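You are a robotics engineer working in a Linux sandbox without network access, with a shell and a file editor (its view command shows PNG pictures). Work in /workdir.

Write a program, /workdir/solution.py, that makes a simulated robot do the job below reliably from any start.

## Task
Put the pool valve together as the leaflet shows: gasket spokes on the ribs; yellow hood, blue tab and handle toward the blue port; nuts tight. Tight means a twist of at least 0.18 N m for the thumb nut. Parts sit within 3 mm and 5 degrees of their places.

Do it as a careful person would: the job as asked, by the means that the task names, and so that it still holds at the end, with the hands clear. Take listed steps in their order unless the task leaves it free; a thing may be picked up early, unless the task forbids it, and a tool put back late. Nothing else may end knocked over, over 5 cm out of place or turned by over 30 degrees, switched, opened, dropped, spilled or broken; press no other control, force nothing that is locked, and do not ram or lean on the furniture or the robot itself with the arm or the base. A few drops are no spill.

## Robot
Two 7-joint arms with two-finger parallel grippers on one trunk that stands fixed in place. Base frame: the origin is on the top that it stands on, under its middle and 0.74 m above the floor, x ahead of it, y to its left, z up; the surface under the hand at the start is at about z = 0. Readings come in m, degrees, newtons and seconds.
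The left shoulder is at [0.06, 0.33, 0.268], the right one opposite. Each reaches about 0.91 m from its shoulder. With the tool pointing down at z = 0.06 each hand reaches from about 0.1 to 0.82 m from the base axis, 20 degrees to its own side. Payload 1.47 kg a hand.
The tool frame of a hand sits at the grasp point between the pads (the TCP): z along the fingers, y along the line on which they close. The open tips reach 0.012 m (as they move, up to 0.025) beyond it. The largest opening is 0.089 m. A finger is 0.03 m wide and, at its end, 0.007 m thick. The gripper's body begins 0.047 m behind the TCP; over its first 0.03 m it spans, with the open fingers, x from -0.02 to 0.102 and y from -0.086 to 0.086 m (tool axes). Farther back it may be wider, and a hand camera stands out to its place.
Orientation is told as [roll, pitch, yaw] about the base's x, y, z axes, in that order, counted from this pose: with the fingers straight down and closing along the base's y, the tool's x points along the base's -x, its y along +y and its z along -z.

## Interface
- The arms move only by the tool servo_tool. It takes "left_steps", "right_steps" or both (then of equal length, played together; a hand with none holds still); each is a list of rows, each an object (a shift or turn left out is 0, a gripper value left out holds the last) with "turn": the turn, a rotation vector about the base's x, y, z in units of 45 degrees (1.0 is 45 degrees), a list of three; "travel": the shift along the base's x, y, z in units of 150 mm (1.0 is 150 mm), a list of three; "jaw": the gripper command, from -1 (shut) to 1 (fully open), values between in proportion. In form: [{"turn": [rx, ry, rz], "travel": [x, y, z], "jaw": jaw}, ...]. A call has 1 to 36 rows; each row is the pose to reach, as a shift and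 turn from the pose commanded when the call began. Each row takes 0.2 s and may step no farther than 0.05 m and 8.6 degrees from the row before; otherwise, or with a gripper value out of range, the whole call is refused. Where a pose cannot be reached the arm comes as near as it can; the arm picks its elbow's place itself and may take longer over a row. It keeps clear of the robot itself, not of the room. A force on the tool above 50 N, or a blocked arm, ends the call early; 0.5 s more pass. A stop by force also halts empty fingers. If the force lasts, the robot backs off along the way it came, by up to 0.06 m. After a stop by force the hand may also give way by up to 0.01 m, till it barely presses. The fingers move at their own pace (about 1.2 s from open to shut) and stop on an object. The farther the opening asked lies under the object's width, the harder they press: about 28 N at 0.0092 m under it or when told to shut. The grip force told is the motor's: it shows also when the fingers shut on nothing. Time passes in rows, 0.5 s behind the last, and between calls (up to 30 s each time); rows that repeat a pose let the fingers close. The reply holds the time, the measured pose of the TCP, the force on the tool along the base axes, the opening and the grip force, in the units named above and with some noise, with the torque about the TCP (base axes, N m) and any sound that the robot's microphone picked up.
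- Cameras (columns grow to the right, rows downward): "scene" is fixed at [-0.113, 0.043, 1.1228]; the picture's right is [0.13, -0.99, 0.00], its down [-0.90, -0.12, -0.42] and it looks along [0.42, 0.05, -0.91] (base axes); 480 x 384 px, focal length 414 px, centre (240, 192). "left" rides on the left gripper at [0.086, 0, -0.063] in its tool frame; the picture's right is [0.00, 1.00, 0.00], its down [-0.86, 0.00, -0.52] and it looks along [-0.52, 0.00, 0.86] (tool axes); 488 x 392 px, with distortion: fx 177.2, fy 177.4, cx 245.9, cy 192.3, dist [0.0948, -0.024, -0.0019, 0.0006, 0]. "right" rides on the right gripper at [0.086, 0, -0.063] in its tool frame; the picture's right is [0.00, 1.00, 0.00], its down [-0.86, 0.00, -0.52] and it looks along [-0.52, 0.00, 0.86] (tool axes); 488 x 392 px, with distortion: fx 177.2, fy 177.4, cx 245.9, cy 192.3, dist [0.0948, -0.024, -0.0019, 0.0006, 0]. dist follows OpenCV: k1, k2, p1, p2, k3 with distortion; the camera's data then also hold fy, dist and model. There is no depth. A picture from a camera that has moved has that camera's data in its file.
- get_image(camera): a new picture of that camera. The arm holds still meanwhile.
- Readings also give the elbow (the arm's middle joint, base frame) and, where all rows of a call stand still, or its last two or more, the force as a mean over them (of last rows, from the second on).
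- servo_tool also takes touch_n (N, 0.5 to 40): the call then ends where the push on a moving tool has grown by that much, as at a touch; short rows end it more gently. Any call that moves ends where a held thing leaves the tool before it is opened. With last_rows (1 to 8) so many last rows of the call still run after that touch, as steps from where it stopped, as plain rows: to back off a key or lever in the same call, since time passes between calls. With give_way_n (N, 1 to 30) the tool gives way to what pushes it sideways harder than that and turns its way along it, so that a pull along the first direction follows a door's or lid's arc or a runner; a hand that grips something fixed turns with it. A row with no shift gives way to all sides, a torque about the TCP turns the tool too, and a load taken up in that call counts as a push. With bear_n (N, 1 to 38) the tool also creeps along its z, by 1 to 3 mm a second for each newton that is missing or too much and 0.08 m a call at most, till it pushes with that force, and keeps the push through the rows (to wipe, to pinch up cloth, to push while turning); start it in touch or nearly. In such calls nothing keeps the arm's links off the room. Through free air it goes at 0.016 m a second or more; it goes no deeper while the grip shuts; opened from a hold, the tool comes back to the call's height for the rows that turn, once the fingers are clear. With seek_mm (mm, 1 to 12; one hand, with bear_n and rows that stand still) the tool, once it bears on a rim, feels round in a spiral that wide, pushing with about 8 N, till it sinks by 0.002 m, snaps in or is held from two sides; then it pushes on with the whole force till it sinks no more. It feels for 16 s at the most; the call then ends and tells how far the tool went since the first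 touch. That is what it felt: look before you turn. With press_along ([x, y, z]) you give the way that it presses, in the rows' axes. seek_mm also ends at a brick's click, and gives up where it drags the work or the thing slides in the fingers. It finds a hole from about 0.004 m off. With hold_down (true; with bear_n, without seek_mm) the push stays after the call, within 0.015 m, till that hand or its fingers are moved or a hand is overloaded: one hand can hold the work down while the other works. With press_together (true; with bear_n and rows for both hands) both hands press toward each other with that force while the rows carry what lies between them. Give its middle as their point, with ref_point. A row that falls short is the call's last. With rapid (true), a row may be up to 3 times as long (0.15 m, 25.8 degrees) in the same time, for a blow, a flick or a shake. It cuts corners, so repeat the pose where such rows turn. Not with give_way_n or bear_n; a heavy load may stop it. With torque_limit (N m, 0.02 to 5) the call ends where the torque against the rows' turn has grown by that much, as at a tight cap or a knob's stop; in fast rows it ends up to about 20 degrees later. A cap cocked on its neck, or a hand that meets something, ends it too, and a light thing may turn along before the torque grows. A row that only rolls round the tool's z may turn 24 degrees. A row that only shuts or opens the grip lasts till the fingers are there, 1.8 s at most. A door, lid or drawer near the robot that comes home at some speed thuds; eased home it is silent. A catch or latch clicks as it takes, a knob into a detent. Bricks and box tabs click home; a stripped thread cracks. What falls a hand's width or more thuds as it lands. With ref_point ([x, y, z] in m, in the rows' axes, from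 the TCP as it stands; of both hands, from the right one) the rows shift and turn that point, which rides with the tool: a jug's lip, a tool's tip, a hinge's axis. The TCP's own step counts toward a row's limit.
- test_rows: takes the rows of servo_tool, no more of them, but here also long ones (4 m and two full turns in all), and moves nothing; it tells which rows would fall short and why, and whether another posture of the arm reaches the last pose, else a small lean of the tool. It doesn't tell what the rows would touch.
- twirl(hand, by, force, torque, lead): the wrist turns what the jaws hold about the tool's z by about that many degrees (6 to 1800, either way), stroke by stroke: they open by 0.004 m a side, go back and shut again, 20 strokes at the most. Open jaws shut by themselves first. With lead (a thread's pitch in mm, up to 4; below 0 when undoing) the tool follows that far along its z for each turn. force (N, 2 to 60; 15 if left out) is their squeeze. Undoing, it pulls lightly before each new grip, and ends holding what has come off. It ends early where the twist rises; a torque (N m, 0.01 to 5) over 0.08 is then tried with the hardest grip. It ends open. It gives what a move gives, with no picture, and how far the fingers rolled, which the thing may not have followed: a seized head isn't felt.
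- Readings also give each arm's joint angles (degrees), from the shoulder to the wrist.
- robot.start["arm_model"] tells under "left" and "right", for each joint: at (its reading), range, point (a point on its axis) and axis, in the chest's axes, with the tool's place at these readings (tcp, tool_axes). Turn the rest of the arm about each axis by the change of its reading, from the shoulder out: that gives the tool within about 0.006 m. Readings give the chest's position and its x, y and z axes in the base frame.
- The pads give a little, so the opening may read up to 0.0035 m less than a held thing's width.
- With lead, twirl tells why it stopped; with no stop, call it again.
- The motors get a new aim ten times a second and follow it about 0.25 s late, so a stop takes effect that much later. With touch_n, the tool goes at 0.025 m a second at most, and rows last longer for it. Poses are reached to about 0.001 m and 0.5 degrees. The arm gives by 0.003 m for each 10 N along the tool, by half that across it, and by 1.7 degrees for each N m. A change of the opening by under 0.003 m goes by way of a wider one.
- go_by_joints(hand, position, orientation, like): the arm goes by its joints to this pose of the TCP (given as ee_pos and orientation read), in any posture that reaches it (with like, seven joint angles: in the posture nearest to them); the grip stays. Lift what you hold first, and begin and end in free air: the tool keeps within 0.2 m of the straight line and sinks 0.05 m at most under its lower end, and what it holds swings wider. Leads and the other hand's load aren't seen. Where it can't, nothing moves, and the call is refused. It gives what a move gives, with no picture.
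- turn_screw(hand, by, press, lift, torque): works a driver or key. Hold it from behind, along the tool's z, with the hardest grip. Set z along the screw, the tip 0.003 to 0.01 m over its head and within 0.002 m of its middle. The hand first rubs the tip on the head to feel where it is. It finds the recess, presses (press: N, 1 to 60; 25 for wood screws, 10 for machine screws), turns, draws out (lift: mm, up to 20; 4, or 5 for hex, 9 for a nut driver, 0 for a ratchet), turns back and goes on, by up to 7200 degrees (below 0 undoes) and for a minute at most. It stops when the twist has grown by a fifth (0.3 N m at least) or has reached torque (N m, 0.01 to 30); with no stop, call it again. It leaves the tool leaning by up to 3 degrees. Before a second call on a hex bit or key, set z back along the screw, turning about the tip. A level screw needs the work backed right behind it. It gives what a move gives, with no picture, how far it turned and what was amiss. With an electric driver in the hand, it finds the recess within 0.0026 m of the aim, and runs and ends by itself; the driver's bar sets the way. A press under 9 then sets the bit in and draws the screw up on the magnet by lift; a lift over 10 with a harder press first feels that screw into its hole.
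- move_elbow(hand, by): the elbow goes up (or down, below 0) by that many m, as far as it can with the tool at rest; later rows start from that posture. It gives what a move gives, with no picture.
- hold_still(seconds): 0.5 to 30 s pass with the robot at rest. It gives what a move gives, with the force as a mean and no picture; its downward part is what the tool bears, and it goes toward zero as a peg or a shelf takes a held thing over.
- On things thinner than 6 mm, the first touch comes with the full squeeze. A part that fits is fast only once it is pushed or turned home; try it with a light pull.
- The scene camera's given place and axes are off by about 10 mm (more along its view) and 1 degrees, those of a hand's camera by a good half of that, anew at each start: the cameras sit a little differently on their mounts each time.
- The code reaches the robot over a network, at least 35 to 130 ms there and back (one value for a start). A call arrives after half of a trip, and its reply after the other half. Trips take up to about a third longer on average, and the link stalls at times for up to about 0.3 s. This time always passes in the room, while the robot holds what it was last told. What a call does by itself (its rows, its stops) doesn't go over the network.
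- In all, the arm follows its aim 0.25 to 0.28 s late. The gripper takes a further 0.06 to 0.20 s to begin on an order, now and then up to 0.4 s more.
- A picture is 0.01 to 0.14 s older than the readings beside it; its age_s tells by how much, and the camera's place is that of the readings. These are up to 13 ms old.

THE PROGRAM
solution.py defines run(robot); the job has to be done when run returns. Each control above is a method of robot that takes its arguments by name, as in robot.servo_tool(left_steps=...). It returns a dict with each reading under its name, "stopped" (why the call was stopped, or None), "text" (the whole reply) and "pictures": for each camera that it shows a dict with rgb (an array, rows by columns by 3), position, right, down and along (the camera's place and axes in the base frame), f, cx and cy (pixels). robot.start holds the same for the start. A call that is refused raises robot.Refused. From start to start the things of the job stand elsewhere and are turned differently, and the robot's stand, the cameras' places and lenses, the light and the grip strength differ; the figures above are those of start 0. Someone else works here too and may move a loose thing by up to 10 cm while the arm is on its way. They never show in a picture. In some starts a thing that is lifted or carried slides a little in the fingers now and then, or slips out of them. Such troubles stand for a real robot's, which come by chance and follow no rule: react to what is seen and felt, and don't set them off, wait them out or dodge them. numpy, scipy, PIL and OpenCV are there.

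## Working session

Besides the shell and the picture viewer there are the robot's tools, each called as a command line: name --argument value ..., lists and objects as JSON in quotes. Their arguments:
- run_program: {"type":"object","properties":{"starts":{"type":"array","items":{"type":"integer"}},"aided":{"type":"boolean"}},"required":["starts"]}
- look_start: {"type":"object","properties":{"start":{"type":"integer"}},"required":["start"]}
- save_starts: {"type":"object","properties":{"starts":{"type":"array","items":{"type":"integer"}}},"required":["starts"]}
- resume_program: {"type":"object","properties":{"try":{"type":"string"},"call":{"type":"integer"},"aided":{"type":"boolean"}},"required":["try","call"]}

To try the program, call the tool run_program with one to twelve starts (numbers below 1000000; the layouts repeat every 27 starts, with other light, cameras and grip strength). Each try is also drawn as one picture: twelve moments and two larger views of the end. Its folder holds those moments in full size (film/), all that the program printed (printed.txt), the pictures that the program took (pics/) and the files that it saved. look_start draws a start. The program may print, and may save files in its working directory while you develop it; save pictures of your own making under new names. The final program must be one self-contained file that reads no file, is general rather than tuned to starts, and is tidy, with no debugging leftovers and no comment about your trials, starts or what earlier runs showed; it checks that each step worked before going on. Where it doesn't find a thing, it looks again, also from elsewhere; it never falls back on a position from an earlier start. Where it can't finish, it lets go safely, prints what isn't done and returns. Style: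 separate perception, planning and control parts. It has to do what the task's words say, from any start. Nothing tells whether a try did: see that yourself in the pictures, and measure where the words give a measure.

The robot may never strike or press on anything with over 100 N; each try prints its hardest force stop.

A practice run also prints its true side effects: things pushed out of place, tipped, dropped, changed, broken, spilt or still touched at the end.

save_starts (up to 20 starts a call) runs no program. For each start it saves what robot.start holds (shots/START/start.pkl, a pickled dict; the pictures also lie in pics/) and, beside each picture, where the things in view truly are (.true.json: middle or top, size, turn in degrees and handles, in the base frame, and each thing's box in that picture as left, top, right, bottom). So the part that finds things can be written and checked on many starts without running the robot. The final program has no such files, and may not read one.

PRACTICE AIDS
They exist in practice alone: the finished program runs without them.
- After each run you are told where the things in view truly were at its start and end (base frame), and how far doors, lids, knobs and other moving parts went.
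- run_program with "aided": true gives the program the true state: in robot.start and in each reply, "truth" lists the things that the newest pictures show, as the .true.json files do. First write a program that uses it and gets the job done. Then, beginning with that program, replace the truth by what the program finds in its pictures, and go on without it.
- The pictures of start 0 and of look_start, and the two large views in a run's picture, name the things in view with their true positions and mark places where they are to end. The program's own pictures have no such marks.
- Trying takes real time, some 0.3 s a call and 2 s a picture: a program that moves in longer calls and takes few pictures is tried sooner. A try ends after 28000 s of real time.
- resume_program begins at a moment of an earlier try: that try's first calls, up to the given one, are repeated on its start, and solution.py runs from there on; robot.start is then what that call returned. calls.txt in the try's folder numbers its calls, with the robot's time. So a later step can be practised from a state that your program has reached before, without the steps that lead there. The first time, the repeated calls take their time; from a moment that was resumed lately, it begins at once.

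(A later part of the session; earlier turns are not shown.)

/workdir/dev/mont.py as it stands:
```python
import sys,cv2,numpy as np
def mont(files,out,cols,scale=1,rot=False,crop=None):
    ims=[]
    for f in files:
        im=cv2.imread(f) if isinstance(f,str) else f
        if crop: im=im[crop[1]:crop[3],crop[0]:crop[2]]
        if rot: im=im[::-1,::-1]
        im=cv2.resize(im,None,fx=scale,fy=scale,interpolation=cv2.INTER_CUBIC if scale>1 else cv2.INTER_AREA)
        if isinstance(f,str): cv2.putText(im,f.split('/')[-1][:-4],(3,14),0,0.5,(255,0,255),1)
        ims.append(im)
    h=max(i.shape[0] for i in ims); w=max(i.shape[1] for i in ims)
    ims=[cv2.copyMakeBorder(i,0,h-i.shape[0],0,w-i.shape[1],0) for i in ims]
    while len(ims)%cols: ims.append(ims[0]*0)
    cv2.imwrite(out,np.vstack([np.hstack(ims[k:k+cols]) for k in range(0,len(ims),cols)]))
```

```bash
cd /workdir; cat src/j_job.py
```

```text
# ======================================================================================
# Control: the job
# ======================================================================================

NUT_TWISTS = (0.31, 0.23)
ROUND_NUT, ON_NUT = 0.033, 0.0215
HEADROOM = 0.025
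VALVE_TOP = 0.155
MOST_TURNS = 30
LEAST_EDGES = {"nut": 0.36, "handle": 0.36, "pin": 0.36}


class Fitter:
    """Takes the parts one by one and fits them to the valve.

    It is `shaken` after a setback, and the valve is `jolted` after an insertion that did not succeed.
    """

    def __init__(self, robot):
        self.robot, self.place = robot, Workplace(robot)
        self.scene, self.arms, self.seats = self.place.scene, self.place.arms, []
        self.shaken = self.jolted = self.squared = False

    def grasp(self, arm, thing, grip):
        """Brings the fingers in from over a grip, and shuts them."""
        goal, thing.views = thing.pose @ grip.tool, []
        if arm.tool.apart(drawn_back(goal, HOVER))[0] > 0.025:
            raise Setback(f"the {thing.kind.name} is not in front of the fingers")
        arm.aim_fingers(grip.opening)
        arm.move(drawn_back(goal, HOVER - 0.01), speed=0.01)
        if arm.move(drawn_back(goal, 0.012), touch_n=4):
            arm.settle(drawn_back(goal, 0.012))
            arm.move(goal, touch_n=4)
        note("  at grip", (arm.tool.p - goal.p) * 1e3, arm.stopped)
        if arm.tool.apart(goal)[0] > grip.spare or not arm.clasp(thing, grip):
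            thing.misses.append(goal)
            arm.set_fingers(max(grip.opening, arm.gap + 0.004))
            arm.move(drawn_back(arm.tool, HOVER), speed=0.08)
            raise Setback(f"the fingers missed the {thing.kind.name}")

    def parts_for(self, seat):
        name = seat.kind.name
        if not self.scene.loose(name):
            self.place.find(name)
        return sorted(self.scene.loose(name), key=lambda thing: np.linalg.norm(thing.middle - seat.pose.p))

    def fetch(self, parts, seat):
        """Takes up the first of the parts for a seat that a hand can get at, or first what lies on top of it."""
        for part in parts:
            thing = (self.scene.riders(part) + [part])[0]
            routes = self.place.routes(thing, seat if thing is part else None)
            pick = routes.best_pick({arm: np.linalg.norm(thing.middle - arm.tool.p) / 2 for arm in self.arms})
            if pick:
                break
        else:
            thing.astray = True
            raise Setback(f"there is no way to take the {thing.kind.name} as it seems to lie")
        arm, grip = pick
        ready = self.place.close_in(arm, thing, grip)
        if thing is part and seat.fits(part.pose):
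            self.confirm(arm, part, seat)
        elif ready:
            self.grasp(arm, thing, grip)

    def lift(self, arm, seat):
        """Takes the held thing clear of what it lay on, or back out of its seat."""
        thing = arm.held
        if seat and seat.engages(thing.pose):
            out = ((seat.goals[0].p + seat.back - thing.pose.p) @ seat.way) * seat.way
            arm.move(arm.tool.shifted(out), touch_n=15)
        clear = (VALVE_TOP if self.scene.over_valve(thing.middle) else RESTS_TOP) + HEADROOM
        rise = clear - thing.corners[:, 2].min()
        if rise > 0.005:
            arm.move(arm.tool.shifted(Z * min(0.01, rise / 2)), arm.tool.shifted(rise * Z), speed=0.08)

    def withdraw(self, arm, height):
        arm.move(arm.tool.shifted(Z * max(0.03, height - arm.tool.p[2])), speed=0.1)

    def hand_over(self, giver, leg):
        thing, taker = giver.held, self.place.other(giver)
        self.place.travel(giver, leg.goal @ giver.grip.tool)
        self.place.regard(giver)
        taker.aim_fingers(FULL_GAP)
        self.place.travel(taker, drawn_back(thing.pose @ leg.taken.tool, HOVER), alone=False)
        self.place.regard(giver, taker)
        self.grasp(taker, thing, leg.taken)
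        giver.let_go()
        giver.move(drawn_back(giver.tool, HOVER), speed=0.1)

    def set_down(self, arm, goal):
        self.place.travel(arm, goal.shifted((RESTS_TOP + HEADROOM) * Z) @ arm.grip.tool)
        self.place.regard(arm)
        arm.move(goal @ arm.grip.tool, touch_n=4)
        thing = arm.held
        arm.let_go()
        thing.pose, thing.doubts = thing.kind.canonical(thing.pose), min(thing.doubts, 1)
        self.withdraw(arm, 0.12)

    def line_up(self, arm, seat, goal):
        """Brings the held part to the start of its way in."""
        start = goal.shifted(seat.back)
        self.place.travel(arm, start.shifted(HEADROOM * Z) @ arm.grip.tool)
        if self.place.regard(arm, way=seat.way) < LEAST_EDGES.get(seat.kind.name, 0.27) and arm.held.returns < 2:
            arm.held.doubts, arm.held.returns = 2, arm.held.returns + 1
            raise Setback(f"the {seat.kind.name} is not held as planned")
        arm.move(start @ arm.grip.tool, speed=0.05)
        arm.settle(start @ arm.grip.tool, seat.way)

    def insert(self, arm, seat, goal):
        """Pushes the held part home; where it catches, looks whether it slid, and the next time also feels for the way.

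        The cover is not moved sideways for that, as it would drag the rotor round.
        """
        along = seat.way.tolist()

        def left():
            note("  insert", (arm.held.pose.p - goal.p) * 1e3, turn_between(goal.R, arm.held.pose.R), arm.force, arm.stopped)
            return (goal.p - arm.held.pose.p) @ seat.way

        def look():
            self.place.regard(arm, way=seat.way)

        def seek():
            arm.play([arm.tool], bear_n=8, seek_mm=4, press_along=along)

        def twist():
            widest = 90 * MM / seat.kind.shape.radius * 2
            turns = widest * np.sin(np.linspace(0, 2 * np.pi, 25))
            arm.play([arm.tool.turned(rotation(seat.way, turn), arm.held.pose.p) for turn in turns], bear_n=5, press_along=along)

        def start_over(higher):
            start = goal.shifted(seat.back + higher * MM * Z) @ arm.grip.tool
            arm.move(arm.tool.shifted(((start.p - arm.tool.p) @ seat.way) * seat.way), start, speed=0.03)
            arm.settle(start, seat.way)

        feels = {"cover": [twist], "rotor": [seek, twist, seek], "handle": [seek, twist, seek]}.get(seat.kind.name, [seek])
        remedies = [look] + (feels if arm.held.doubts else [])
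        if seat.kind.name == "pin":
            remedies = [partial(start_over, higher) for higher in (-2.5, 2.5, -5)]
        for remedy in [None] + remedies:
            if remedy:
                remedy()
            if left() >= 2.5 * MM:
                arm.move(arm.tool.shifted(seat.way * (left() + 0.002)), speed=left() / 4, touch_n=6 if remedy and seat.kind.name != "pin" else 3)
            if left() < 2.5 * MM:
                return
        arm.held.doubts += 2 if seat.kind.name == "pin" else 1
        raise Setback(f"the {seat.kind.name} did not go in")

    def push_home(self, arm, seat):
        """Pushes the pin up to its head with the side of the shut fingers."""
        pad, level = 0.0148, np.sign(arm.tool.R[:, 0] @ seat.way) * seat.way
        flush = Pose(seat.pose((0, 0, PIN.corners[:, 2].min() - pad)) + (tip_reach(0) - 0.005) * Z, np.c_[level, np.cross(-Z, level), -Z])
        arm.set_fingers(0.032)
        arm.move(arm.tool.shifted(-0.025 * seat.way), speed=0.05)
        arm.move(flush.shifted(-0.012 * seat.way), speed=0.05)
        arm.set_fingers(0.0)
        arm.move(flush.shifted(0.003 * seat.way), touch_n=4)
        note("  pushed", (arm.tool.p - flush.p) * 1e3, arm.force, arm.gap, arm.stopped)
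        arm.move(arm.tool.shifted(-0.008 * seat.way), speed=0.05)

    def straddle(self, arm, thing, tool, gap):
        """Lowers the parted fingers round a thing on the valve."""
        arm.aim_fingers(gap)
        self.place.travel(arm, tool.shifted(0.04 * Z))
        if not arm.move(tool, touch_n=4):
            thing.astray = not thing.placed
            raise Setback(f"the fingers met something beside the {thing.kind.name}")
        arm.settle(tool)

    def square_up(self, rotor):
        """Finds the flat of the rotor's stem by pinching it, and undoes any turn that the parts slid over it have given it."""
        self.jolted, self.squared, grips = False, True, on_stem_flat()
        cost, arm, grip = min(((cost + np.linalg.norm(rotor.middle - arm.tool.p), arm, grip) for arm in self.arms
                               for cost, grip in zip(self.place.planner(arm, rotor).pick_costs(rotor, grips), grips)), key=by_score)
        if np.isinf(cost):
            return
        square = rotor.pose @ grip.tool
        self.straddle(arm, rotor, square, grip.opening)
        for turn in (0, 30, -30, 60, -60):
            if turn:
                arm.move(square.turned(rotation(Z, turn)))
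            arm.set_fingers(0.0)
            note("  squared", arm.tool, arm.gap, arm.force, arm.torque)
            on_flat = arm.gap < grip.width + 2 * MM
            if on_flat and turn:
                arm.move(square, torque_limit=0.8)
                note("  turned back", arm.tool, arm.gap, arm.force, arm.torque, arm.stopped)
            arm.set_fingers(grip.opening)
            if on_flat:
                break
        self.withdraw(arm, 0.195)

    def wrench(self, arm, stroke, twist):
        """Turns a nut on slowly with the hardest grip; True if the twist at the wrist rose that high."""
        arm.roll(stroke, min(stroke.progress(arm.tool), stroke.span - SHORTEST_STROKE), ROUND_NUT)
        arm.set_fingers(0.0)
        note("  gripped", arm.tool, arm.gap, arm.torque, arm.force)
        turns = [arm.tool.turned(rotation(Z, -turn)) for turn in np.linspace(0, SHORTEST_STROKE, 20)]
        arm.play(turns, torque_limit=float(max(twist - arm.torque[2], 0.1)))
        note("  wrench", twist, arm.tool, arm.gap, arm.torque, arm.force, arm.stopped)
        return "torque" in (arm.stopped or "")

    def tighten(self, nut, seat):
        """Runs a nut down its stud in long strokes with a light grip, and makes it tight; gives the arm that did it."""
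        strokes = {arm: self.place.planner(arm, nut).best_stroke(seat, ROUND_NUT) for arm in self.arms}
        arm = min(self.arms, key=lambda arm: strokes[arm].cost + np.linalg.norm(nut.middle - arm.tool.p))
        stroke = strokes[arm]
        note("  strokes", arm.side, stroke.cost, stroke.start, stroke.span)
        if np.isinf(stroke.cost):
            raise Unfinished("no hand can turn a nut on its stud")
        self.straddle(arm, nut, stroke.at(stroke.span / 2), 0.04)
        stroke = arm.trimmed(stroke)
        note("  trimmed", stroke.start, stroke.span)
        for turned in range(0, 4500, stroke.span):
            arm.roll(stroke, 0, ROUND_NUT)
            free = arm.roll(stroke, stroke.span, ON_NUT, torque_limit=0.1)
            note("  stroke", arm.tool, stroke.progress(arm.tool), arm.gap, arm.force, arm.joints.round())
            if arm.gap < ON_NUT + MM:
                nut.astray = True
                raise Setback("there is no nut on the stud")
            if (not free or turned > 2600) and any(self.wrench(arm, stroke, twist) for twist in NUT_TWISTS):
                nut.pose = seat.pose
                arm.set_fingers(0.04)
                self.withdraw(arm, 0.17)
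                return arm
        nut.doubts = 2
        raise Setback("a nut did not become tight")

    def confirm(self, arm, part, seat):
        """Finishes a part that lies on its seat, and checks it there."""
        if seat.kind.name == "nut":
            arm = self.tighten(part, seat)
        if not self.place.inspect(arm, part, seat):
            raise Setback(f"the {seat.kind.name} does not sit right")
        seat.part, part.placed, self.jolted = part, True, False
        for each in self.arms:
            each.shortfalls.clear()

    def carry_on(self, arm, seat):
        """Takes the held thing one leg further."""
        thing = arm.held
        own_seat = seat if thing.kind is seat.kind else None
        self.lift(arm, own_seat)
        leg = self.place.routes(thing, own_seat).next_leg(arm, arm.grip)
        if leg is None:
            raise Unfinished(f"the {thing.kind.name} cannot be brought to its place")
        if leg.taken:
            self.hand_over(arm, leg)
        elif not leg.seat:
            self.set_down(arm, leg.goal)
        else:
            self.line_up(arm, seat, leg.goal)
            self.jolted = True
            self.insert(arm, seat, leg.goal)
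            if seat.kind.name == "spring":
                arm.settle(leg.goal.shifted(MM * Z) @ arm.grip.tool)
            arm.let_go()
            if seat.kind.name == "pin":
                self.push_home(arm, seat)
            self.withdraw(arm, 0.17 if seat.kind.name == "nut" else 0.195)
            thing.pose, thing.doubts = Pose(seat.pose.p, leg.goal.R), 0
            self.confirm(arm, thing, seat)

    def recover(self):
        """After a setback: frees the empty hands, and looks for what has gone astray."""
        for arm in self.arms:
            if not arm.held and arm.tool.p[2] < 0.18:
                arm.set_fingers(min(arm.gap + 0.01, FULL_GAP))
                self.withdraw(arm, 0.2)
        for thing in [thing for thing in self.scene.things if thing.astray]:
            self.scene.forget(thing)
            self.place.find(thing.kind.name, [thing.middle])
        self.shaken = False

    def review(self, seat):
        """Checks that a failed insertion has left the part before it on its seat."""
        self.jolted = False
        views = self.place.look_over(seat.pose.p, 0.17)
        if views and not self.place.judge(views, seat.part, seat):
            seat.part.placed, seat.part = False, None

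    def advance(self, seat):
        """Does the next thing toward filling a seat."""
        holder = next((arm for arm in self.arms if arm.held), None)
        before = self.seats[self.seats.index(seat) - 1]
        if self.shaken:
            self.recover()
        elif holder:
            self.carry_on(holder, seat)
        elif self.jolted and before.part and seat.kind.name in ("cover", "pin"):
            self.review(before)
        elif seat.kind.name == "handle" and (self.jolted or not self.squared):
            self.square_up(self.seats[1].part)
        else:
            parts = self.parts_for(seat)
            if seat.kind.name == "nut" and seat.bears(parts[0]):
                self.confirm(None, parts[0], seat)
            else:
                self.fetch(parts, seat)

    def unfilled(self):
        return [seat for seat in self.seats if not seat.part]

    def assemble(self):
        self.place.survey()
        self.seats = seats_on(self.scene.one("body").pose)
        while self.unfilled():
            seat = self.unfilled()[0]
            seat.turns += 1
            if seat.turns > MOST_TURNS:
                raise Unfinished(f"too many setbacks with the {seat.kind.name}")
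            try:
                self.advance(seat)
            except (Setback, self.robot.Refused) as setback:
                print(f"Setback: {setback}.")
                note("SETBACK", setback)
                self.shaken = True

    def leave(self):
        """Puts down what a hand still holds, and takes both hands clear."""
        for arm in self.arms:
            try:
                if arm.held:
                    self.lift(arm, None)
                    leg = self.place.routes(arm.held, None).next_leg(arm, arm.grip)
                    if leg:
                        self.set_down(arm, leg.goal)
                    else:
                        arm.move(arm.tool.shifted(-Z * arm.held.corners[:, 2].min()), touch_n=4)
                        arm.let_go()
                if arm.tool.p[2] < 0.28:
                    self.withdraw(arm, 0.3)
            except Exception as reason:
                print(f"The {arm.side} hand could not be taken clear: {reason}.")


def run(robot):
    fitter = Fitter(robot)
    try:
        fitter.assemble()
        print("The valve is assembled.")
    except Exception as reason:
        note(traceback.format_exc())
        names = [seat.kind.name for seat in fitter.unfilled()] or ["any part"]
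        print(f"Stopped: {reason}. Not fitted: {', '.join(names)}.")
    fitter.leave()
```

```bash
cd /workdir; cat src/c_view.py; cat src/d_search.py
```

```text
# ======================================================================================
# Perception: pictures, and fitting shapes to them
# ======================================================================================

WORK_AREA = np.array([(0.0, -0.84), (0.74, 0.84)])
QUICK, THOROUGH = (2.5, 1.5, 0.8), (5, 3.5, 2.5, 2, 1.5, 1, 0.8)


def table_grid(box, step, height=0.0):
    xs, ys = (np.arange(low, high, step) for low, high in box.T)
    return np.stack(np.broadcast_arrays(xs[:, None], ys, height), -1)


def sample(image, pixels):
    """Bilinear samples of an image at an array of pixels."""
    flat, width = pixels.reshape(-1, 2), 1024
    padded = np.zeros(((len(flat) // width + 1) * width, 2), np.float32)
    padded[:len(flat)] = flat
    values = cv2.remap(image, padded.reshape(-1, width, 2), None, cv2.INTER_LINEAR, borderMode=cv2.BORDER_REPLICATE)
    return values.reshape(-1, *image.shape[2:])[:len(flat)].reshape(*pixels.shape[:-1], *image.shape[2:])


def ramp(values, low, high):
    return np.clip((values - low) / (high - low), 0, 1)


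class Camera:
    """A hand camera: its true place on the tool, and the tint in which it shows the table."""

    def __init__(self):
        self.mount, self.table_tint = CAMERA, None

    def learn_tint(self, views):
        tints = []
        for view in views:
            points = table_grid(WORK_AREA, 0.02).reshape(-1, 3)
            tints.append(sample(view.tints(), view.project(points[view.sees(points)])))
        tints = np.vstack(tints)
        warm = tints[:, 1] < np.percentile(tints[:, 1], 25) + 0.1
        self.table_tint = np.median(tints[warm], axis=0)

    def find_mount(self, views):
        """Places the camera to a few mm by the dark outline of the open fingers."""
        shape, eye = fingers(round(views[0].gap, 3)), CAMERA.p
        points, tangents = shape.outline(eye)
        out = unit(np.cross(tangents, points - eye))
        ahead, behind = (np.isfinite(shape.cast(eye, points + s * MM * out - eye)[0]) for s in (1, -1))
        rim = (ahead != behind) & (points[:, 2] > -0.02)
        points, out = points[rim], np.where(ahead[rim, None], -out[rim], out[rim])
        light = np.log(np.max([view.image.mean(2) for view in views], axis=0) + 10)
        best = np.zeros(3)
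        for spans, steps, width in (((16, 16, 42), (2, 2, 3), 2.0), ((3, 3, 5), (0.5, 0.5, 1), 0.8)):
            axes = [np.arange(-span, span + 0.01, step) * MM for span, step in zip(spans, steps)]
            shifts = best + np.stack(np.meshgrid(*axes), -1).reshape(-1, 3)
            smooth = cv2.GaussianBlur(light, (0, 0), width)
            outside, inside = (sample(smooth, views[0].project(
                CAMERA.inv(points + s * width * MM * out) - shifts[:, None], Pose())) for s in (1, -1))
            best = shifts[(np.clip(outside - inside, -0.5, 0.5).mean(1) - 0.3 * inside.std(1)).argmax()]
        self.mount = CAMERA @ Pose(best)


class View:
    """One picture of a hand camera, with the pose and opening of that hand."""

    def __init__(self, picture, camera, tool, gap):
        self.image = np.asarray(picture["rgb"], np.float32)
        self.focal = np.array([picture["f"], picture.get("fy", picture["f"])])
        self.centre = np.array([picture["cx"], picture["cy"]]) - 0.5
        self.lens = picture.get("dist", [0.0] * 5)
        self.size = np.array(self.image.shape[1::-1])
        self.camera, self.tool, self.gap, self.masks = camera, tool, gap, {}

    @property
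    def eye(self):
        return self.tool @ self.camera.mount

    def project(self, points, eye=None):
        """Pixels of base-frame points; those out of the lens's field land far outside."""
        eye = eye or self.eye
        local = (points - eye.p) @ eye.R
        depth = np.maximum(local[..., 2], 1e-4)
        x, y = local[..., 0] / depth, local[..., 1] / depth
        r2 = np.minimum(x * x + y * y, 3.5)
        k1, k2, p1, p2, k3 = self.lens
        radial = 1 + r2 * (k1 + r2 * (k2 + r2 * k3))
        bent = np.stack([x * radial + 2 * p1 * x * y + p2 * (r2 + 2 * x * x),
                         y * radial + 2 * p2 * x * y + p1 * (r2 + 2 * y * y)], -1)
        return np.where((r2 < 3.5)[..., None], bent * self.focal + self.centre, -1e3)

    def sees(self, points, screens=(), wary=False):
        """Which points lie in the picture and behind neither the own gripper nor a (shape, pose) screen.

        A wary look takes the screens to be a little larger than they are.
        """
        pixels, eye = self.project(points), self.eye.p
        seen = ((pixels > 2) & (pixels < self.size - 3)).all(-1)
        rays = points - eye
        gripper = fingers(round(self.gap, 3)), self.tool, (1.7 if wary else 0.7) * MM
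        grown = [(shape, pose, 2 * MM + 0.04 * shape.radius if wary else -0.2 * MM) for shape, pose in screens]
        for shape, pose, margin in [gripper] + grown:
            centre = pose(shape.middle) - eye
            along = np.clip(rays @ centre / (rays * rays).sum(1), 0, 1)
            near = seen & (np.linalg.norm(along[:, None] * rays - centre, axis=1) < shape.radius + margin)
            if near.any():
                seen[near] = shape.cast(pose.inv(eye), rays[near] @ pose.R, -margin)[0] > 0.995
        return seen

    def tints(self):
        """Per pixel the logarithms of red over green, of blue over red, and of green."""
        red, green, blue = cv2.split(np.log(cv2.GaussianBlur(self.image, (0, 0), 0.5) + 4))
        return cv2.merge([red - green, blue - red, green])

    def likeness(self, colour):
        """Per pixel, from 0 to 1, how much it looks like that colour next to the table's."""
        if colour not in self.masks:
            redness, coolness, light = cv2.split(self.tints() - self.camera.table_tint)
            hue = cv2.GaussianBlur(redness + 0.2 * coolness, (0, 0), 1.0)
            red, blue = ramp(redness, 0.35, 0.55), ramp(coolness, 0.85, 1.15)
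            neutral, gold = ramp(coolness, 0.22, 0.42) * (1 - blue), ramp(coolness, -0.12, -0.3) * (1 - red)
            glare = ramp(light - cv2.blur(light, (61, 61)), 0.22, 0.35) * ramp(light, 0.1, 0.25) * ramp(coolness, 0.4, 0.25)
            self.masks[colour] = {
                "red": red, "blue": blue, "grey": neutral, "steel": neutral, "brass": np.maximum(gold, glare), "yellow": gold,
                "chrome": np.maximum(neutral, cv2.dilate(neutral, np.ones((3, 3))) * ramp(coolness, 0.02, 0.2)),
                "shiny": neutral * ramp(light, -0.85, -0.5), "white": neutral * ramp(light, -0.6, -0.15),
                "black": ramp(coolness, 0.12, 0.32) * (1 - blue) * ramp(light, -0.1, -0.5),
                "beige": ramp(coolness + 2 * hue, 0.1, 0.2) * ramp(coolness, 0.46, 0.36),
                "wood": ramp(hue, 0.015, 0.035) * ramp(coolness, 0.03, 0.08) * ramp(coolness, 0.36, 0.28),
                "table": ramp(np.abs(coolness), 0.24, 0.16) * ramp(hue, 0.08, 0.05)}[colour].astype(np.float32)
        return self.masks[colour]


class Trace:
    """The edges of a shape that one view should show, and the contrast found across them."""

    STEP = 0.5

    def __init__(self, shape, pose, view, screens, reach):
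        self.view, eye = view, pose.inv(view.eye.p)
        points, tangents = shape.outline(eye)
        keep = np.flatnonzero(view.sees(pose(points), screens))
        keep = keep[shape.cast(eye, points[keep] - eye, 0.15 * MM)[0] > 0.99]
        pixels = view.project(pose(points[keep]))
        along = view.project(pose(points[keep] + MM * tangents[keep])) - pixels
        distinct = np.linalg.norm(along, axis=1) > 0.1
        self.points, self.pixels, along = points[keep[distinct]], pixels[distinct], unit(along[distinct])
        self.normals = along @ [[0, 1], [-1, 0]]
        steps = np.arange(-reach - 1, reach + 1.01, self.STEP)
        across = self.pixels[:, None] + steps[:, None] * self.normals[:, None]
        profile = sum(sample(view.image, across + s * along[:, None]) for s in (-1, 0, 1)) / 3
        change = np.linalg.norm(profile[:, 2:] - profile[:, :-2], axis=2)
        self.contrast = change / np.sqrt(profile.sum((1, 2))[:, None] / (3 * len(steps)) + 30)
        self.offsets = steps[1:-1]

    def errors(self, pose, eye=None):
        """How far the shape's edges at this pose lie from where the trace was laid."""
        return ((self.view.project(pose(self.points), eye) - self.pixels) * self.normals).sum(1)

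    def match(self, expected, spread):
        """Per point how far the strongest near edge lies from the expected place, and its weight."""
        left, middle, right = self.contrast[:, :-2], self.contrast[:, 1:-1], self.contrast[:, 2:]
        apart = (self.offsets[1:-1] - expected[:, None]) / spread
        merit = np.where((middle >= left) & (middle > right), np.sqrt(middle) * np.exp(-0.5 * apart ** 2), 0)
        rows, best = np.arange(len(merit)), merit.argmax(1)
        a, b, c = left[rows, best], middle[rows, best], right[rows, best]
        found = self.offsets[1:-1][best] + self.STEP * np.clip(0.5 * (c - a) / (2 * b - a - c + 1e-9), -1, 1)
        miss = found - expected
        return miss, (merit[rows, best] > 0) * b ** 2 / (b ** 2 + 0.64) / (1 + (2 * miss / spread) ** 2)


def slopes(function, step=1e-5):
    """A function's value at six zeros, and its derivatives there."""
    value = function(np.zeros(6))
    return value, np.stack([(function(step * e) - value) / step for e in np.eye(6)], 1)


def stiffness(slack, axes=np.eye(3)):
    """How firmly a guess is held that may be off by `slack` (three mm, three degrees) in these axes."""
    turn = np.kron(np.eye(2), axes)
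    return turn @ np.diag(1 / (np.multiply(slack, [MM] * 3 + [np.radians(1)] * 3)) ** 2) @ turn.T


def fit(shape, guess, views, firmness, screens=(), spreads=QUICK, cameras=()):
    """The pose near `guess` at which the shape's edges match the views, and the share of edges found.

    The mounts of the given cameras are corrected along with it.
    """
    pose, mounts, support = guess, [camera.mount for camera in cameras], 0.0
    for spread in spreads:
        traces = [Trace(shape, pose, view, screens, np.ceil(2.5 * spread)) for view in views]
        for _ in range(2):
            normal = block_diag(firmness, *[stiffness((2, 2, 3, 1, 1, 1), CAMERA.R)] * len(cameras))
            pairs = [(pose, guess)] + [(camera.mount, mount) for camera, mount in zip(cameras, mounts)]
            pull = normal @ np.hstack([np.r_[b.p - a.p, np.radians(turn_between(a.R, b.R))] for a, b in pairs])
            weights = []
            for trace in traces:
                view = trace.view
                expected, by_pose = slopes(lambda s: trace.errors(pose.nudged(s)))
                jacobian = np.hstack([by_pose] + [
                    slopes(lambda s: trace.errors(pose, view.tool @ camera.mount.nudged(s)))[1]
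                    if camera is view.camera else 0 * by_pose for camera in cameras])
                miss, weight = trace.match(expected, spread)
                weights.append(weight)
                weighted = jacobian.T * weight / (0.3 * spread) ** 2 / np.sqrt(1 + len(miss) / 10)
                normal, pull = normal + weighted @ jacobian, pull + weighted @ miss
            step = np.linalg.solve(normal, pull).reshape(-1, 6)
            pose, support = pose.nudged(step[0]), np.hstack(weights).sum() / (len(np.hstack(weights)) + 10)
            for camera, correction in zip(cameras, step[1:]):
                camera.mount = camera.mount.nudged(correction)
    return pose, support

# ======================================================================================
# Perception: finding things by their colours
# ======================================================================================

PROBES = np.array([polar(np.sqrt((i + 0.5) / 500), 137.508 * i) for i in range(500)])
NO_SHIFT = np.zeros((1, 3))
ON_TABLE = stiffness((15, 15, 4, 5, 5, 25))
SETTLED = stiffness((8, 8, 0.7, 1, 1, 12))
MAP_STEP = 0.004
PALE = ("white", "grey", "steel", "beige")
CONFUSED_WITH = {"steel": (*PALE, "black"), "chrome": (*PALE, "black"), "shiny": PALE, "white": PALE}


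def shade(kind, height):
    """The colour that tells a thing from its ground; up on the black cover only the pin's shine does."""
    return kind.colour if kind.name != "pin" else "shiny" if height > 0.085 else "chrome"


def square(centre, half):
    return np.array([np.subtract(centre[:2], half), np.add(centre[:2], 1.001 * half)])


def table_map(views, colour, box, height, screens, wary=False):
    """How much each place at this height shows the colour in the views, and the places."""
    grid = table_grid(box, MAP_STEP, height)
    coarse = grid[1::3, 1::3]
    points = coarse.reshape(-1, 3)
    total, weights = np.zeros(grid.shape[:2]), np.full(grid.shape[:2], 1e-3)
    for view in views:
        seen = view.sees(points, screens, wary) / np.linalg.norm(points - view.eye.p, axis=1) ** 3
        weight = cv2.erode(cv2.resize(seen.reshape(coarse.shape[:2]), grid.shape[1::-1],
                                      interpolation=cv2.INTER_NEAREST), np.ones((3, 3)))
        total, weights = total + weight * sample(view.likeness(colour), view.project(grid)), weights + weight
    return total / weights, grid


def distance_map(marked):
    return (cv2.distanceTransform(1 - marked.astype(np.uint8), cv2.DIST_L2, 3) * MAP_STEP).astype(np.float32)


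class Table:
    """The outline of the table top, the wooden rests that stand on it, and where it is bare."""

    def __init__(self, views, screens):
        shown, grid = table_map(views, "table", WORK_AREA, 0.0, screens)
        patches = cv2.connectedComponents(cv2.erode((shown > 0.6).astype(np.uint8), np.ones((3, 3))))[1]
        sizes = np.bincount(patches.ravel())
        top = grid[(patches > 0) & (sizes[patches] > 500)][:, :2]
        self.sides, self.span = ConvexHull(top).equations, (top[:, 1].min(), top[:, 1].max())
        wood = cv2.morphologyEx((table_map(views, "wood", WORK_AREA, 0.012, screens)[0] > 0.45).astype(np.uint8),
                                cv2.MORPH_OPEN, np.ones((2, 2)))
        self.rest_distances = distance_map(wood)
        self.clutter_distances = distance_map(wood | (cv2.medianBlur(shown.astype(np.float32), 5) < 0.6))

    def inside(self, points):
        """How far within the table's edge the points lie."""
        return -(points[..., :2] @ self.sides[:, :2].T + self.sides[:, 2]).max(-1)

    def from_rests(self, points):
        return sample(self.rest_distances, (points[..., 1::-1] - WORK_AREA[0, ::-1]) / MAP_STEP)

    def from_clutter(self, points):
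        return sample(self.clutter_distances, (points[..., 1::-1] - WORK_AREA[0, ::-1]) / MAP_STEP)


class Finder:
    """Looks for things in some views, among the (shape, pose) screens that are known already."""

    def __init__(self, views, screens, table):
        self.views, self.screens, self.table = views, screens, table

    def nearest(self, shape, place, count):
        """A finder with only the views that show most of a place, from nearest."""
        points = place + 0.7 * shape.radius * np.c_[PROBES[::25], np.zeros(20)] + (0, 0, 0.01)
        merits = [view.sees(points, self.screens).mean() ** 2 / np.linalg.norm(view.eye.p - place) for view in self.views]
        return Finder([self.views[i] for i in np.argsort(merits)[::-1][:count]], self.screens, self.table)

    def blobs(self, kind, box, floor):
        """Places where the kind's colour stands out in a patch of about its size, plainest first."""
        size = min(kind.shape.radius, 0.12) / MAP_STEP
        height = floor + min(kind.resting_poses[0](kind.shape.middle)[2], 0.03 if kind.shape.radius > 0.03 else 0.01)
        screens = [(shape, at) for shape, at in self.screens if kind.colour != "white" or shape not in (GASKET, COVER)]
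        shown, grid = table_map(self.views, shade(kind, height), box, height, screens, wary=not floor)
        shown *= self.table.inside(grid) > 0.03
        relief = cv2.GaussianBlur(shown, (0, 0), 0.4 * size) - 0.9 * cv2.GaussianBlur(shown, (0, 0), 1.0 * size)
        peaks = np.argwhere((relief == maximum_filter(relief, int(size) + 1)) & (relief > 0.03))
        return [grid[tuple(at)] * (1, 1, 0) for at in sorted(peaks, key=lambda at: -relief[tuple(at)])]

    def colour_match(self, kind, pose, view, shifts):
        """Per shift of a thing how well its area agrees with its colour's, and how much of it is in sight."""
        shape, eye, centre = kind.shape, view.eye.p, pose(kind.shape.middle)
        across = unit(np.cross(centre - eye, (0.31, 0.53, 0.19)))
        probes = centre + 1.25 * shape.radius * PROBES @ [across, unit(np.cross(centre - eye, across))]
        rays = probes - eye
        reach, solid = shape.cast(pose.inv(eye), rays @ pose.R)
        ground = eye + eye[2] / np.maximum(-rays[:, 2:], 1e-3) * rays
        points = np.where(solid[:, None] < 0, ground, eye + np.minimum(reach, 9)[:, None] * rays)
        seen = view.sees(points, self.screens) & ((self.table.inside(ground) > 0) | (solid >= 0) & (not shape.small))
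        colours = np.array([s.colour for s in shape.solids] + ["none"])[solid]
        own = colours == kind.colour
        pixels, moves = view.project(probes), view.project(centre + shifts) - view.project(centre)

        def shown(group):
            likeness = view.likeness(shade(kind, centre[2]))
            return sample(likeness, pixels[seen & group] + moves[:, None]).sum(1), (seen & group).sum()

        (inside, area), (outside, around) = shown(own), shown(solid < 0)
        match = inside / (area + 0.5 * outside + 1) * (1 - outside / (around + 10))
        return match, area / max(own.sum(), 1)

    def mark_match(self, kind, pose, shifts=NO_SHIFT):
        """Per shift how much of a thing's mark shows its colour; a mark that no view shows counts a quarter."""
        corners = next(solid.corners for solid in kind.shape.solids if solid.colour == kind.mark)
        found, count = 0.25, 1.0
        for view in self.views:
            eye = pose.inv(view.eye.p)
            rays = (2 * corners + corners.mean(0)) / 3 - eye
            reach, solid = kind.shape.cast(eye, rays)
            on_mark = np.array([s.colour == kind.mark for s in kind.shape.solids] + [False])[solid]
            points = pose(eye + reach[on_mark, None] * rays[on_mark])
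            points = points[view.sees(points, self.screens)]
            found = found + 8 * sample(view.likeness(kind.mark), view.project(points + shifts[:, None])).sum(1) / len(rays)
            count += 8 * len(points) / len(rays)
        return found / count

    def agreement(self, kind, pose, shifts=NO_SHIFT):
        """The colour match over all views; what none of them shows well counts for little."""
        matches, shares = zip(*[self.colour_match(kind, pose, view, shifts) for view in self.views])
        match = np.square(shares) @ matches / max(np.square(shares).sum(), 0.25)
        return match * (0.5 + 0.5 * ramp(self.mark_match(kind, pose, shifts), 0, 0.7)) if kind.mark else match

    def best_shift(self, kind, pose, reach):
        shifts = table_grid(square((0, 0), reach), reach / 4).reshape(-1, 3)
        match = self.agreement(kind, pose, shifts)
        return match.max(), pose.shifted(shifts[match.argmax()])

    def sight(self, kind, pose, firmness=ON_TABLE, spreads=QUICK):
        """Fits a thing near a pose; gives a rating, 0 to about 1, of whether it is truly there, and the pose."""
        pose, support = fit(kind.shape, pose, self.views, firmness, self.screens, spreads)
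        return self.agreement(kind, pose)[0] * np.sqrt(0.2 + 1.6 * support), pose

    def standing_out(self, kind, pose):
        """The share of a thing that its best view shows against a ground that is not of like colour."""
        alike = CONFUSED_WITH.get(shade(kind, pose(kind.shape.middle)[2]), ())
        confusing = np.array([False] + [shape.solids[0].colour in alike for shape, _ in self.screens])
        shares = []
        for eye in (view.eye.p for view in self.views if alike):
            rays = pose(kind.shape.inner[::5]) - eye
            reaches = [shape.cast(at.inv(eye), rays @ at.R, -2 * MM - 0.03 * shape.radius)[0] for shape, at in self.screens]
            shares.append(1 - confusing[np.argmin([np.full(len(rays), 9.0)] + reaches, axis=0)].mean())
        return max(shares, default=1.0)

    def credit(self, kind, rating, pose, floor):
        """A sighting with its rating lowered unless the thing has room, rests on something and stands out.

        Up on the valve, plain edges make up for a ground of like colour.
        """
        inner = pose(kind.shape.inner)
        if any((shape.distance(at.inv(inner)) < -1.5 * MM).mean() > 0.08 for shape, at in self.screens):
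            return 0.0, pose
        by_edges = ramp(rating, 0.62, 0.85) if floor > RESTS_TOP else 0.0
        factor = 0.35 + 0.65 * max(ramp(self.standing_out(kind, pose), 0.1, 0.6), by_edges)
        if kind.shape.small:
            lowest = pose(kind.shape.corners)[:, 2].min() - floor
            afloat = min(abs(lowest - support) for support in ([0] if floor else kind.supports))
            factor *= (1 - 0.3 * ramp(afloat, 2 * MM, 6 * MM)) * ramp(lowest, -0.015, -0.004)
        if kind.name in ("nut", "spring"):
            factor *= 1 if pose.tilt < 30 else 0.85 if pose.tilt < 70 else 0.99 if kind.name == "nut" else 0.95
        return rating * factor, pose

    def floor_under(self, place, below):
        """The height of what a small thing at this place would rest on, if that is lower than `below`."""
        eye, rays = place * (1, 1, 0) + 3 * Z, np.c_[0.012 * PROBES[::20], np.full(25, -3.0)]
        tops = np.array([3 * (1 - shape.cast(at.inv(eye), rays @ at.R)[0]) for shape, at in self.screens if not shape.small])
        return np.max(tops, where=tops < below, initial=0.0)

    def guesses(self, kind, place, floor, reach, count):
        """For each way of resting about a place so many (pose, floor) that cover the thing's colour best."""
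        floors = {floor}
        if kind.shape.small:
            floors = {self.floor_under(place, floor + RESTS_TOP)} | (floors if floor < RESTS_TOP else set())
        tried = sorted(((*self.best_shift(kind, pose.shifted(place + floor * Z), reach), floor)
                        for floor in floors for pose in kind.resting_poses), key=by_score, reverse=True)
        stances = {}
        for match, pose, floor in tried:
            stance = np.r_[pose.R[:, 2], pose.p[2] / 0.03, pose.R[:, 0] * (kind.period == 360 and not kind.mark) / 5]
            alike = stances.setdefault((round(pose.tilt), floor), [])
            if match > max(0.15, 0.7 * tried[0][0]) and len(alike) < count and not any(np.allclose(stance, s, atol=0.1) for s in alike):
                alike.append(stance)
                yield pose, floor

    def examine(self, kind, place, floor=0.0, tries=4):
        """The best sighting of a thing that rests about a place, at this height or on something low there."""
        shape, best = kind.shape, (0.0, Pose(place), floor)
        reach, near = min(0.45 * shape.radius, 0.1), self.nearest(shape, place, 3)
        for pose, floor in self.nearest(shape, place, 1).guesses(kind, place, floor, reach, tries):
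            turns = (0,) if shape.small else np.array([0, -1, 1]) * kind.yaw_step / 3
            pose = pose if shape.small else near.best_shift(kind, pose, reach)[1]
            _, pose = max((near.best_shift(kind, pose.turned(rotation(Z, turn), pose(shape.middle)), reach / 3)
                           for turn in turns), key=by_score)
            if kind.mark:
                pose = max((pose @ upright(0, 0, 0, turn) for turn in range(0, 360, 10)),
                           key=lambda turned: self.mark_match(kind, turned).max())
            sighting = near.sight(kind, pose, SETTLED if shape.small else ON_TABLE)
            best = max(best, (*near.credit(kind, *sighting, floor), floor), key=by_score)
        rating, pose, floor = best
        if not rating:
            return rating, pose
        again, freed = near.credit(kind, *near.sight(kind, pose, spreads=QUICK if shape.small else THOROUGH), floor)
        return max((rating, pose), (again * (0.9 if shape.small else 1), freed), key=by_score)

    def follow(self, kind, pose):
        """The best sighting of a thing last seen at a pose, which may have been misjudged or moved."""
        place = pose(kind.shape.middle) * (1, 1, 0)
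        lowest = pose(kind.shape.corners)[:, 2].min()
        floor = self.floor_under(place, max(lowest, 0.002) + 0.006)
        rating, pose = self.credit(kind, *self.sight(kind, self.best_shift(kind, pose, 0.008)[1], spreads=THOROUGH), floor)
        sightings = [(rating * (0.88 if kind.shape.small else 1), pose)]
        if kind.shape.small or kind.name == "handle" or rating < kind.sure + 0.15:
            sightings.append(self.examine(kind, place, floor * (lowest > RESTS_TOP), 15 if kind.name == "nut" else 4))
        if max(sightings, key=by_score)[0] < kind.sure:
            sightings += self.search(kind, square(place, 0.13))
        return max(sightings, key=by_score)

    def search(self, kind, box=WORK_AREA, count=1, floor=0.0):
        """(rating, pose) of the likeliest things of a kind that rest within a box, best first."""
        sightings = []
        for place in self.blobs(kind, box, floor)[:count + 5]:
            if sum(rating > kind.sure for rating, _ in sightings) < count:
                sightings.append(self.examine(kind, place, floor))
        distinct = []
        for rating, pose in sorted(sightings, key=by_score, reverse=True):
            middle = pose(kind.shape.middle)
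            if all(np.linalg.norm(middle - other(kind.shape.middle)) > kind.shape.radius for _, other in distinct):
                distinct.append((rating, pose))
        return distinct
```

```bash
cd /workdir; cat dev/eng.py; cat dev/devtail.py; head -30 runs/029_start100/notes.txt | cut -c1-200; ls runs/029_start100 | head -30
```

```text
import glob,json,sys,time,pickle
sys.path.append('/workdir/dev')
for _f in sorted(glob.glob('/workdir/src/[a-z]_*.py')): exec(compile(open(_f).read(),_f,'exec'))
from mont import mont
np.set_printoptions(suppress=True,linewidth=200,precision=2)
def tp(r,s): return Pose(r[s+'_ee_pos'],Rotation.from_euler('xyz',r[s+'_orientation'],degrees=True).as_matrix()@np.diag([-1,1,-1]))
def ps(p): return '(%.1f %.1f %.1f y%.1f t%.1f)'%(*(p.p*1e3),p.yaw,p.tilt)
def overlay(v,items,scale=5,pad=12,box=None,gamma=0.8,rot=True,screens=(),dot=14):
    T=[Trace(s,p,v,screens,2) for s,p in items]; px=np.vstack([t.pixels for t in T]+[np.zeros((0,2))])
    if box is None:
        if not len(px): return np.zeros((50,50,3),np.uint8)
        box=[*np.maximum(px.min(0)-pad,0).astype(int),*np.minimum(px.max(0)+pad,v.size).astype(int)]
    im=(255*(v.image[box[1]:box[3],box[0]:box[2],::-1]/255)**gamma).astype(np.uint8)
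    if scale>50: scale=scale/max(im.shape)
    im=cv2.resize(im,None,fx=scale,fy=scale,interpolation=cv2.INTER_CUBIC)
    for p in px:
        q=((p-box[:2]+0.5)*scale-0.5); cv2.circle(im,tuple((q*16).astype(int)),dot,(0,255,0),-1,cv2.LINE_AA,4)
    return im[::-1,::-1].copy() if rot else im
FULL=[0,0,488,392]
NAMES={'spoked gasket':'gasket','valve rotor':'rotor','thrust washer':'washer','valve spring':'spring','valve cover':'cover','thumb nut':'nut','valve handle':'handle','handle pin':'pin','leaflet':'leaflet'}
def truth(n):
    T={}
    for f in glob.glob(f'/workdir/shots/{n}/pics/*.true.json'):
        for t in json.load(open(f))['things']: T[t['name'],tuple(t['centre'])]=t
    return list(T.values())
def note(*a):
    def f(a):
        if isinstance(a,Pose): return ps(a)
        if isinstance(a,(float,np.floating)): return '%.4g'%a
        if isinstance(a,np.ndarray): return np.array2string(a,precision=4 if np.abs(a).max(initial=0)<1 else 2,suppress_small=True,max_line_width=300)
        return str(a)
    if LOUD[0]: print(*[f(x) for x in a],flush=True)
LOUD=[True]
def load(run):
    f=open(glob.glob(f'/workdir/runs/{run}*/log.pkl')[0],'rb'); L=[]
    while True:
        try: L.append(pickle.load(f))
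        except EOFError: return L
def all_truth(n):
    T={}
    for m in (n%27,n%27+27):
        for t in truth(m): T.setdefault((t['name'],tuple(np.round(t['centre'],2))),t)
    return list(T.values())
def compare(scene,n):
    T=all_truth(n); out=[]
    for th in scene.things:
        c=[t for t in T if NAMES.get(t['name'])==th.kind.name]
        if c:
            t=min(c,key=lambda t:np.linalg.norm(t['centre']-th.middle)); out.append('%s %.0f/%.0f'%(th.kind.name[:4],1e3*np.linalg.norm(t['centre']-th.middle),th.pose.tilt-t['tilt']))
    return ' '.join(out)+' MISSING '+str(scene.missing())
def state(run,call):
    """A Fitter with the saved state, its arms as after that call, and the log."""
    L=load(run); S=pickle.load(open(glob.glob(f'/workdir/runs/{run}*/state_{call}.pkl')[0],'rb'))
    class R: start=dict(L[0][2],arm_model=S['model'])
    F=Fitter(R); sc=F.scene
    for n,p,Rm,placed in S['things']:
        t=Thing(KINDS[n],Pose(p,Rm)); t.placed=placed; sc.things.append(t)
    sc.table=Table.__new__(Table); vars(sc.table).update(S['table']); sc.fence_in()
    for a,(p,Rm,tint) in zip(F.place.arms,S['cams']): a.camera.mount,a.camera.table_tint=Pose(p,Rm),tint
    return F,L
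def view_at(F,L,n,first=0):
    nm,kw,r=L[n-first]; a=F.place.arms[kw['camera']=='right']; a.read(L[n-first-1][2])
    v=View(r['pictures'][a.side],a.camera,a.tool,a.gap); v.truth=r.get('truth'); return v


# ---- development only ----
import pickle, time, traceback
_CLOCK = [0.0]; _STEP = [0.0]
def _ps(a):
    if isinstance(a, Pose): return '(%.1f %.1f %.1f y%.1f t%.1f)' % (*(a.p * 1e3), a.yaw, a.tilt)
    if isinstance(a, (float, np.floating)): return '%.4g' % a
    if isinstance(a, np.ndarray): return np.array2string(a, precision=4 if np.abs(a).max(initial=0) < 1 else 2, suppress_small=True, max_line_width=300)
    return str(a)
_TRUTH = []
def note(*a):
    extra = ''
    poses = [x for x in a if isinstance(x, Pose)]
    if len(a) > 1 and isinstance(a[1], str) and a[1] in KINDS and poses:
        mid = poses[0](KINDS[a[1]].shape.middle)
        c = [t for t in _TRUTH if t['name'].split()[-1] == a[1]]
        if c:
            t = min(c, key=lambda t: np.linalg.norm(t['centre'] - mid))
            extra = '| err %s true y%.0f t%.0f' % (np.round((mid - t['centre']) * 1e3, 1), t['yaw'], t['tilt'])
    print('%6.1f' % _CLOCK[0], *[_ps(x) for x in a], extra, file=_NOTES, flush=True)
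_NOTES = open('notes.txt', 'w')
class _Recorder:
    def __init__(s, robot):
        s._r = robot; s.start = robot.start; s.Refused = robot.Refused; s._f = open('log.pkl', 'wb'); s._n = 0
        _CLOCK[0] = _STEP[0] = robot.start['clock']
        pickle.dump(('start', {}, dict(robot.start)), s._f)
    def __getattr__(s, name):
        def call(**kw):
            s._n += 1
            if _CLOCK[0] - _STEP[0] > globals().get('CAP', 330): raise SystemError('step too long')
            try: r = getattr(s._r, name)(**kw)
            except s.Refused as e:
                pickle.dump((name, kw, 'REFUSED ' + str(e)), s._f); s._f.flush(); note('REFUSED', s._n, name, e); raise
            pickle.dump((name, kw, dict(r)), s._f); s._f.flush()
            _CLOCK[0] = r.get('clock', _CLOCK[0])
            if name == 'get_image':
                note('  picture', s._n, kw['camera'])
                t = r.get('truth') or []
                _TRUTH[:] = t.get('things', []) if isinstance(t, dict) else t
            elif r.get('stopped') or 'sound' in r.get('text', ''): note('   call', s._n, name, r.get('stopped'), [l for l in r['text'].split('\n') if 'sound' in l])
            return r
        return call
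_run = run
def run(robot):
    t = time.time(); c = time.process_time()
    try: _run(_Recorder(robot))
    except Exception: print(traceback.format_exc()[-120:]); traceback.print_exc(file=_NOTES)
    note('END real', time.time() - t, 'cpu', time.process_time() - c); print('END clock %.0f real %.0f' % (_CLOCK[0], time.time() - t))
def _save_state(F, name):
    sc = F.scene
    pickle.dump(dict(things=[(t.kind.name, t.pose.p, t.pose.R, t.placed) for t in sc.things], table=dict(vars(sc.table)),
                     cams=[(a.camera.mount.p, a.camera.mount.R, a.camera.table_tint) for a in F.place.arms],
                     model=F.robot.start['arm_model']), open(name, 'wb'))
def _load_state(F, name):
    S = pickle.load(open(name, 'rb')); sc = F.scene
    for n, p, R, placed in S['things']:
        t = Thing(KINDS[n], Pose(p, R)); t.placed = placed; sc.things.append(t)
    sc.table = Table.__new__(Table); vars(sc.table).update(S['table']); vars(sc.table).setdefault('clutter_distances', sc.table.rest_distances)
    sc.fence_in()
    for a, (p, R, tint) in zip(F.place.arms, S['cams']): a.camera.mount, a.camera.table_tint = Pose(p, R), tint
_advance = Fitter.advance
def _advance_saving(F, seat):
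    if globals().get('RESUME') and not getattr(F, '_resumed', False):
        F._resumed = True
        for s in F.seats:
            near = [t for t in F.scene.all(s.kind.name) if t.placed and np.linalg.norm(t.pose.p - s.pose.p) < 0.01]
            if near: s.part = near[0]
        seat.turns = 0; return
    index = F.seats.index(seat)
    if index >= globals().get('STOP_AT', 99): raise SystemError('stop')
    if seat.turns == 1: _save_state(F, 'state_%d.pkl' % F.robot._n); note('STEP', index, seat.kind.name, 'after call', F.robot._n); F._since = _CLOCK[0]
    _STEP[0] = getattr(F, '_since', 0) or F.robot.start['clock']
    _advance(F, seat)
Fitter.advance = _advance_saving
if globals().get('SKIP_SCREW'):
    _tighten = Fitter.tighten
    def _no_tighten(F, nut, seat):
        seat.skip = F.seats.index(seat) != 5 + int(abs(F.robot.start['left_ee_pos'][0]) * 1e4 + 0.5) % 4
        return min(F.arms, key=lambda a: np.linalg.norm(a.tool.p - seat.pose.p)) if seat.skip else _tighten(F, nut, seat)
    Fitter.tighten = _no_tighten
    _inspect = Workplace.inspect
    Workplace.inspect = lambda W, arm, thing, seat: getattr(seat, 'skip', False) or _inspect(W, arm, thing, seat)
if globals().get('RESUME'):
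    _init = Fitter.__init__
    def _init2(F, robot):
        robot.start = dict(robot.start); robot.start.setdefault('arm_model', pickle.load(open(RESUME, 'rb'))['model'])
        robot._n = int(RESUME.split('_')[-1][:-4])
        _init(F, robot); _load_state(F, RESUME)
    Fitter.__init__ = _init2; Workplace.survey = lambda s: None
   4.6 travel left (406.5 130.0 300.0 y-30.0 t175.0) [0.001  0.3056] [ 33. -19.  -3. 125.  -1.  69.   1.] [ 30. -19.  -0. 126.  -0.  69.  -0.] None 
   5.8   picture 3 left 
   8.3 travel left (458.5 364.9 300.0 y5.0 t175.0) [0.0025 0.4243] [ 17. -21. -19. 126.  -8.  69.   6.] [ -5. -19.  -0. 126.  -0.  69.  -0.] None 
   9.5   picture 6 left 
  12.1 travel left (366.5 587.1 300.0 y40.0 t175.0) [0.001  0.3606] [  1. -24. -34. 125. -15.  71.  13.] [-40. -19.  -0. 126.  -0.  69.  -0.] None 
  13.2   picture 9 left 
  16.2 travel left (394.9 389.0 560.0 y10.0 t175.0) [0.0045 0.2413] [ 14. -16. -17.  76.  -6. 113.   5.] [-10. -14.  -0.  75.   0. 114.  -0.] None 
  21.5 travel right (406.3 -130.0 300.0 y30.0 t175.0) [0.0013 0.3606] [ 30. -19.  -0. 125.   0.  69.  -0.] [ 30. -19.   0. 126.  -0.  69.   0.] None 
  22.7   picture 15 right 
  25.4 travel right (458.4 -364.9 300.0 y-5.0 t175.0) [0.0013 0.1414] [ 12. -20. -15. 126.  -6.  69.   5.] [ -5. -19.   0. 126.  -0.  69.   0.] None 
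  26.6   picture 18 right 
  29.3 travel right (394.8 -389.1 560.0 y-10.0 t175.0) [0.0028 0.6325] [ 10. -16. -14.  76.  -4. 113.   4.] [-10. -14.   0.  75.  -0. 114.   0.] None 
  29.3 stock leaflet 0.56 (637.3 117.6 1.8 y-85.3 t2.6) 
  29.3 stock body 0.66 (283.0 152.6 -1.0 y-89.6 t3.7) 
  36.3 travel right (282.6 164.0 168.1 y-70.3 t165.0) [0.001  0.3565] [ 55.  27.  18.  91. -17.  76. 149.] [ 70.  26.  -0.  91. -10.  75. 143.] None 
  37.5   picture 22 right 
  40.9 travel right (282.4 149.2 168.9 y19.7 t170.0) [0.0012 0.2214] [ 39.  12.  30. 117. -18.  48.  60.] [ 68.  10.  -1. 117. -10.  47.  54.] None 
  42.1   picture 25 right 
  45.5 travel right (274.6 186.3 161.8 y109.7 t165.0) [0.0013 0.4121] [ 43.  36.  39.  85. -30.  82. -23.] [ 72.  30.  -1.  86.  -9.  76. -35.] None 
  46.7   picture 28 right 
  50.1 travel right (275.7 146.8 168.3 y-160.3 t180.0) [0.0014 0.4461] [   9.   27.   65.  109.  -28.   62. -114.] [  66.   14.    0.  110.   -0.   56. -134.] None 
  51.3   picture 31 right 
  57.0 travel right (394.8 -389.1 560.0 y-10.0 t175.0) [0.0004 0.2236] [-10. -14.  -0.  75.   0. 114.  -0.] [-10. -14.   0.  75.  -0. 114.   0.] None 
  60.2 travel left (288.9 137.1 168.1 y96.8 t165.0) [0.006  0.5135] [ 19. -22.  26. 145.  -1.  66. 140.] [ 46. -19.   1. 145.  -9.  66. 148.] None 
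  61.4   picture 37 left 
  64.8 travel left (324.6 155.4 161.8 y6.8 t165.0) [0.004  0.3914] [ 27. -15.   1. 143.  10.  65.  29.] [ 28. -15.  -1. 142.   9.  65.  30.] None 
  65.9   picture 40 left 
  69.3 travel left (286.6 156.1 168.9 y-83.2 t170.0) [0.0019 0.2454] [ 44. -40. -12. 163.  -0.  50. -49.] [ 34. -40.  -1. 163.   9.  51. -56.] None 
  70.5   picture 43 left 
  73.9 travel left (301.0 152.6 168.1 y-173.2 t165.0) [0.001  0.3954] [  69.  -25.  -37.  146.   -4.   66. -135.] [  31.  -19.   -1.  145.    9.   66. -148.] None 
calls.txt
film
film.png
log.pkl
notes.txt
pics
printed.txt
solution.py
state_130.pkl
state_226.pkl
state_270.pkl
state_299.pkl
state_46.pkl
```

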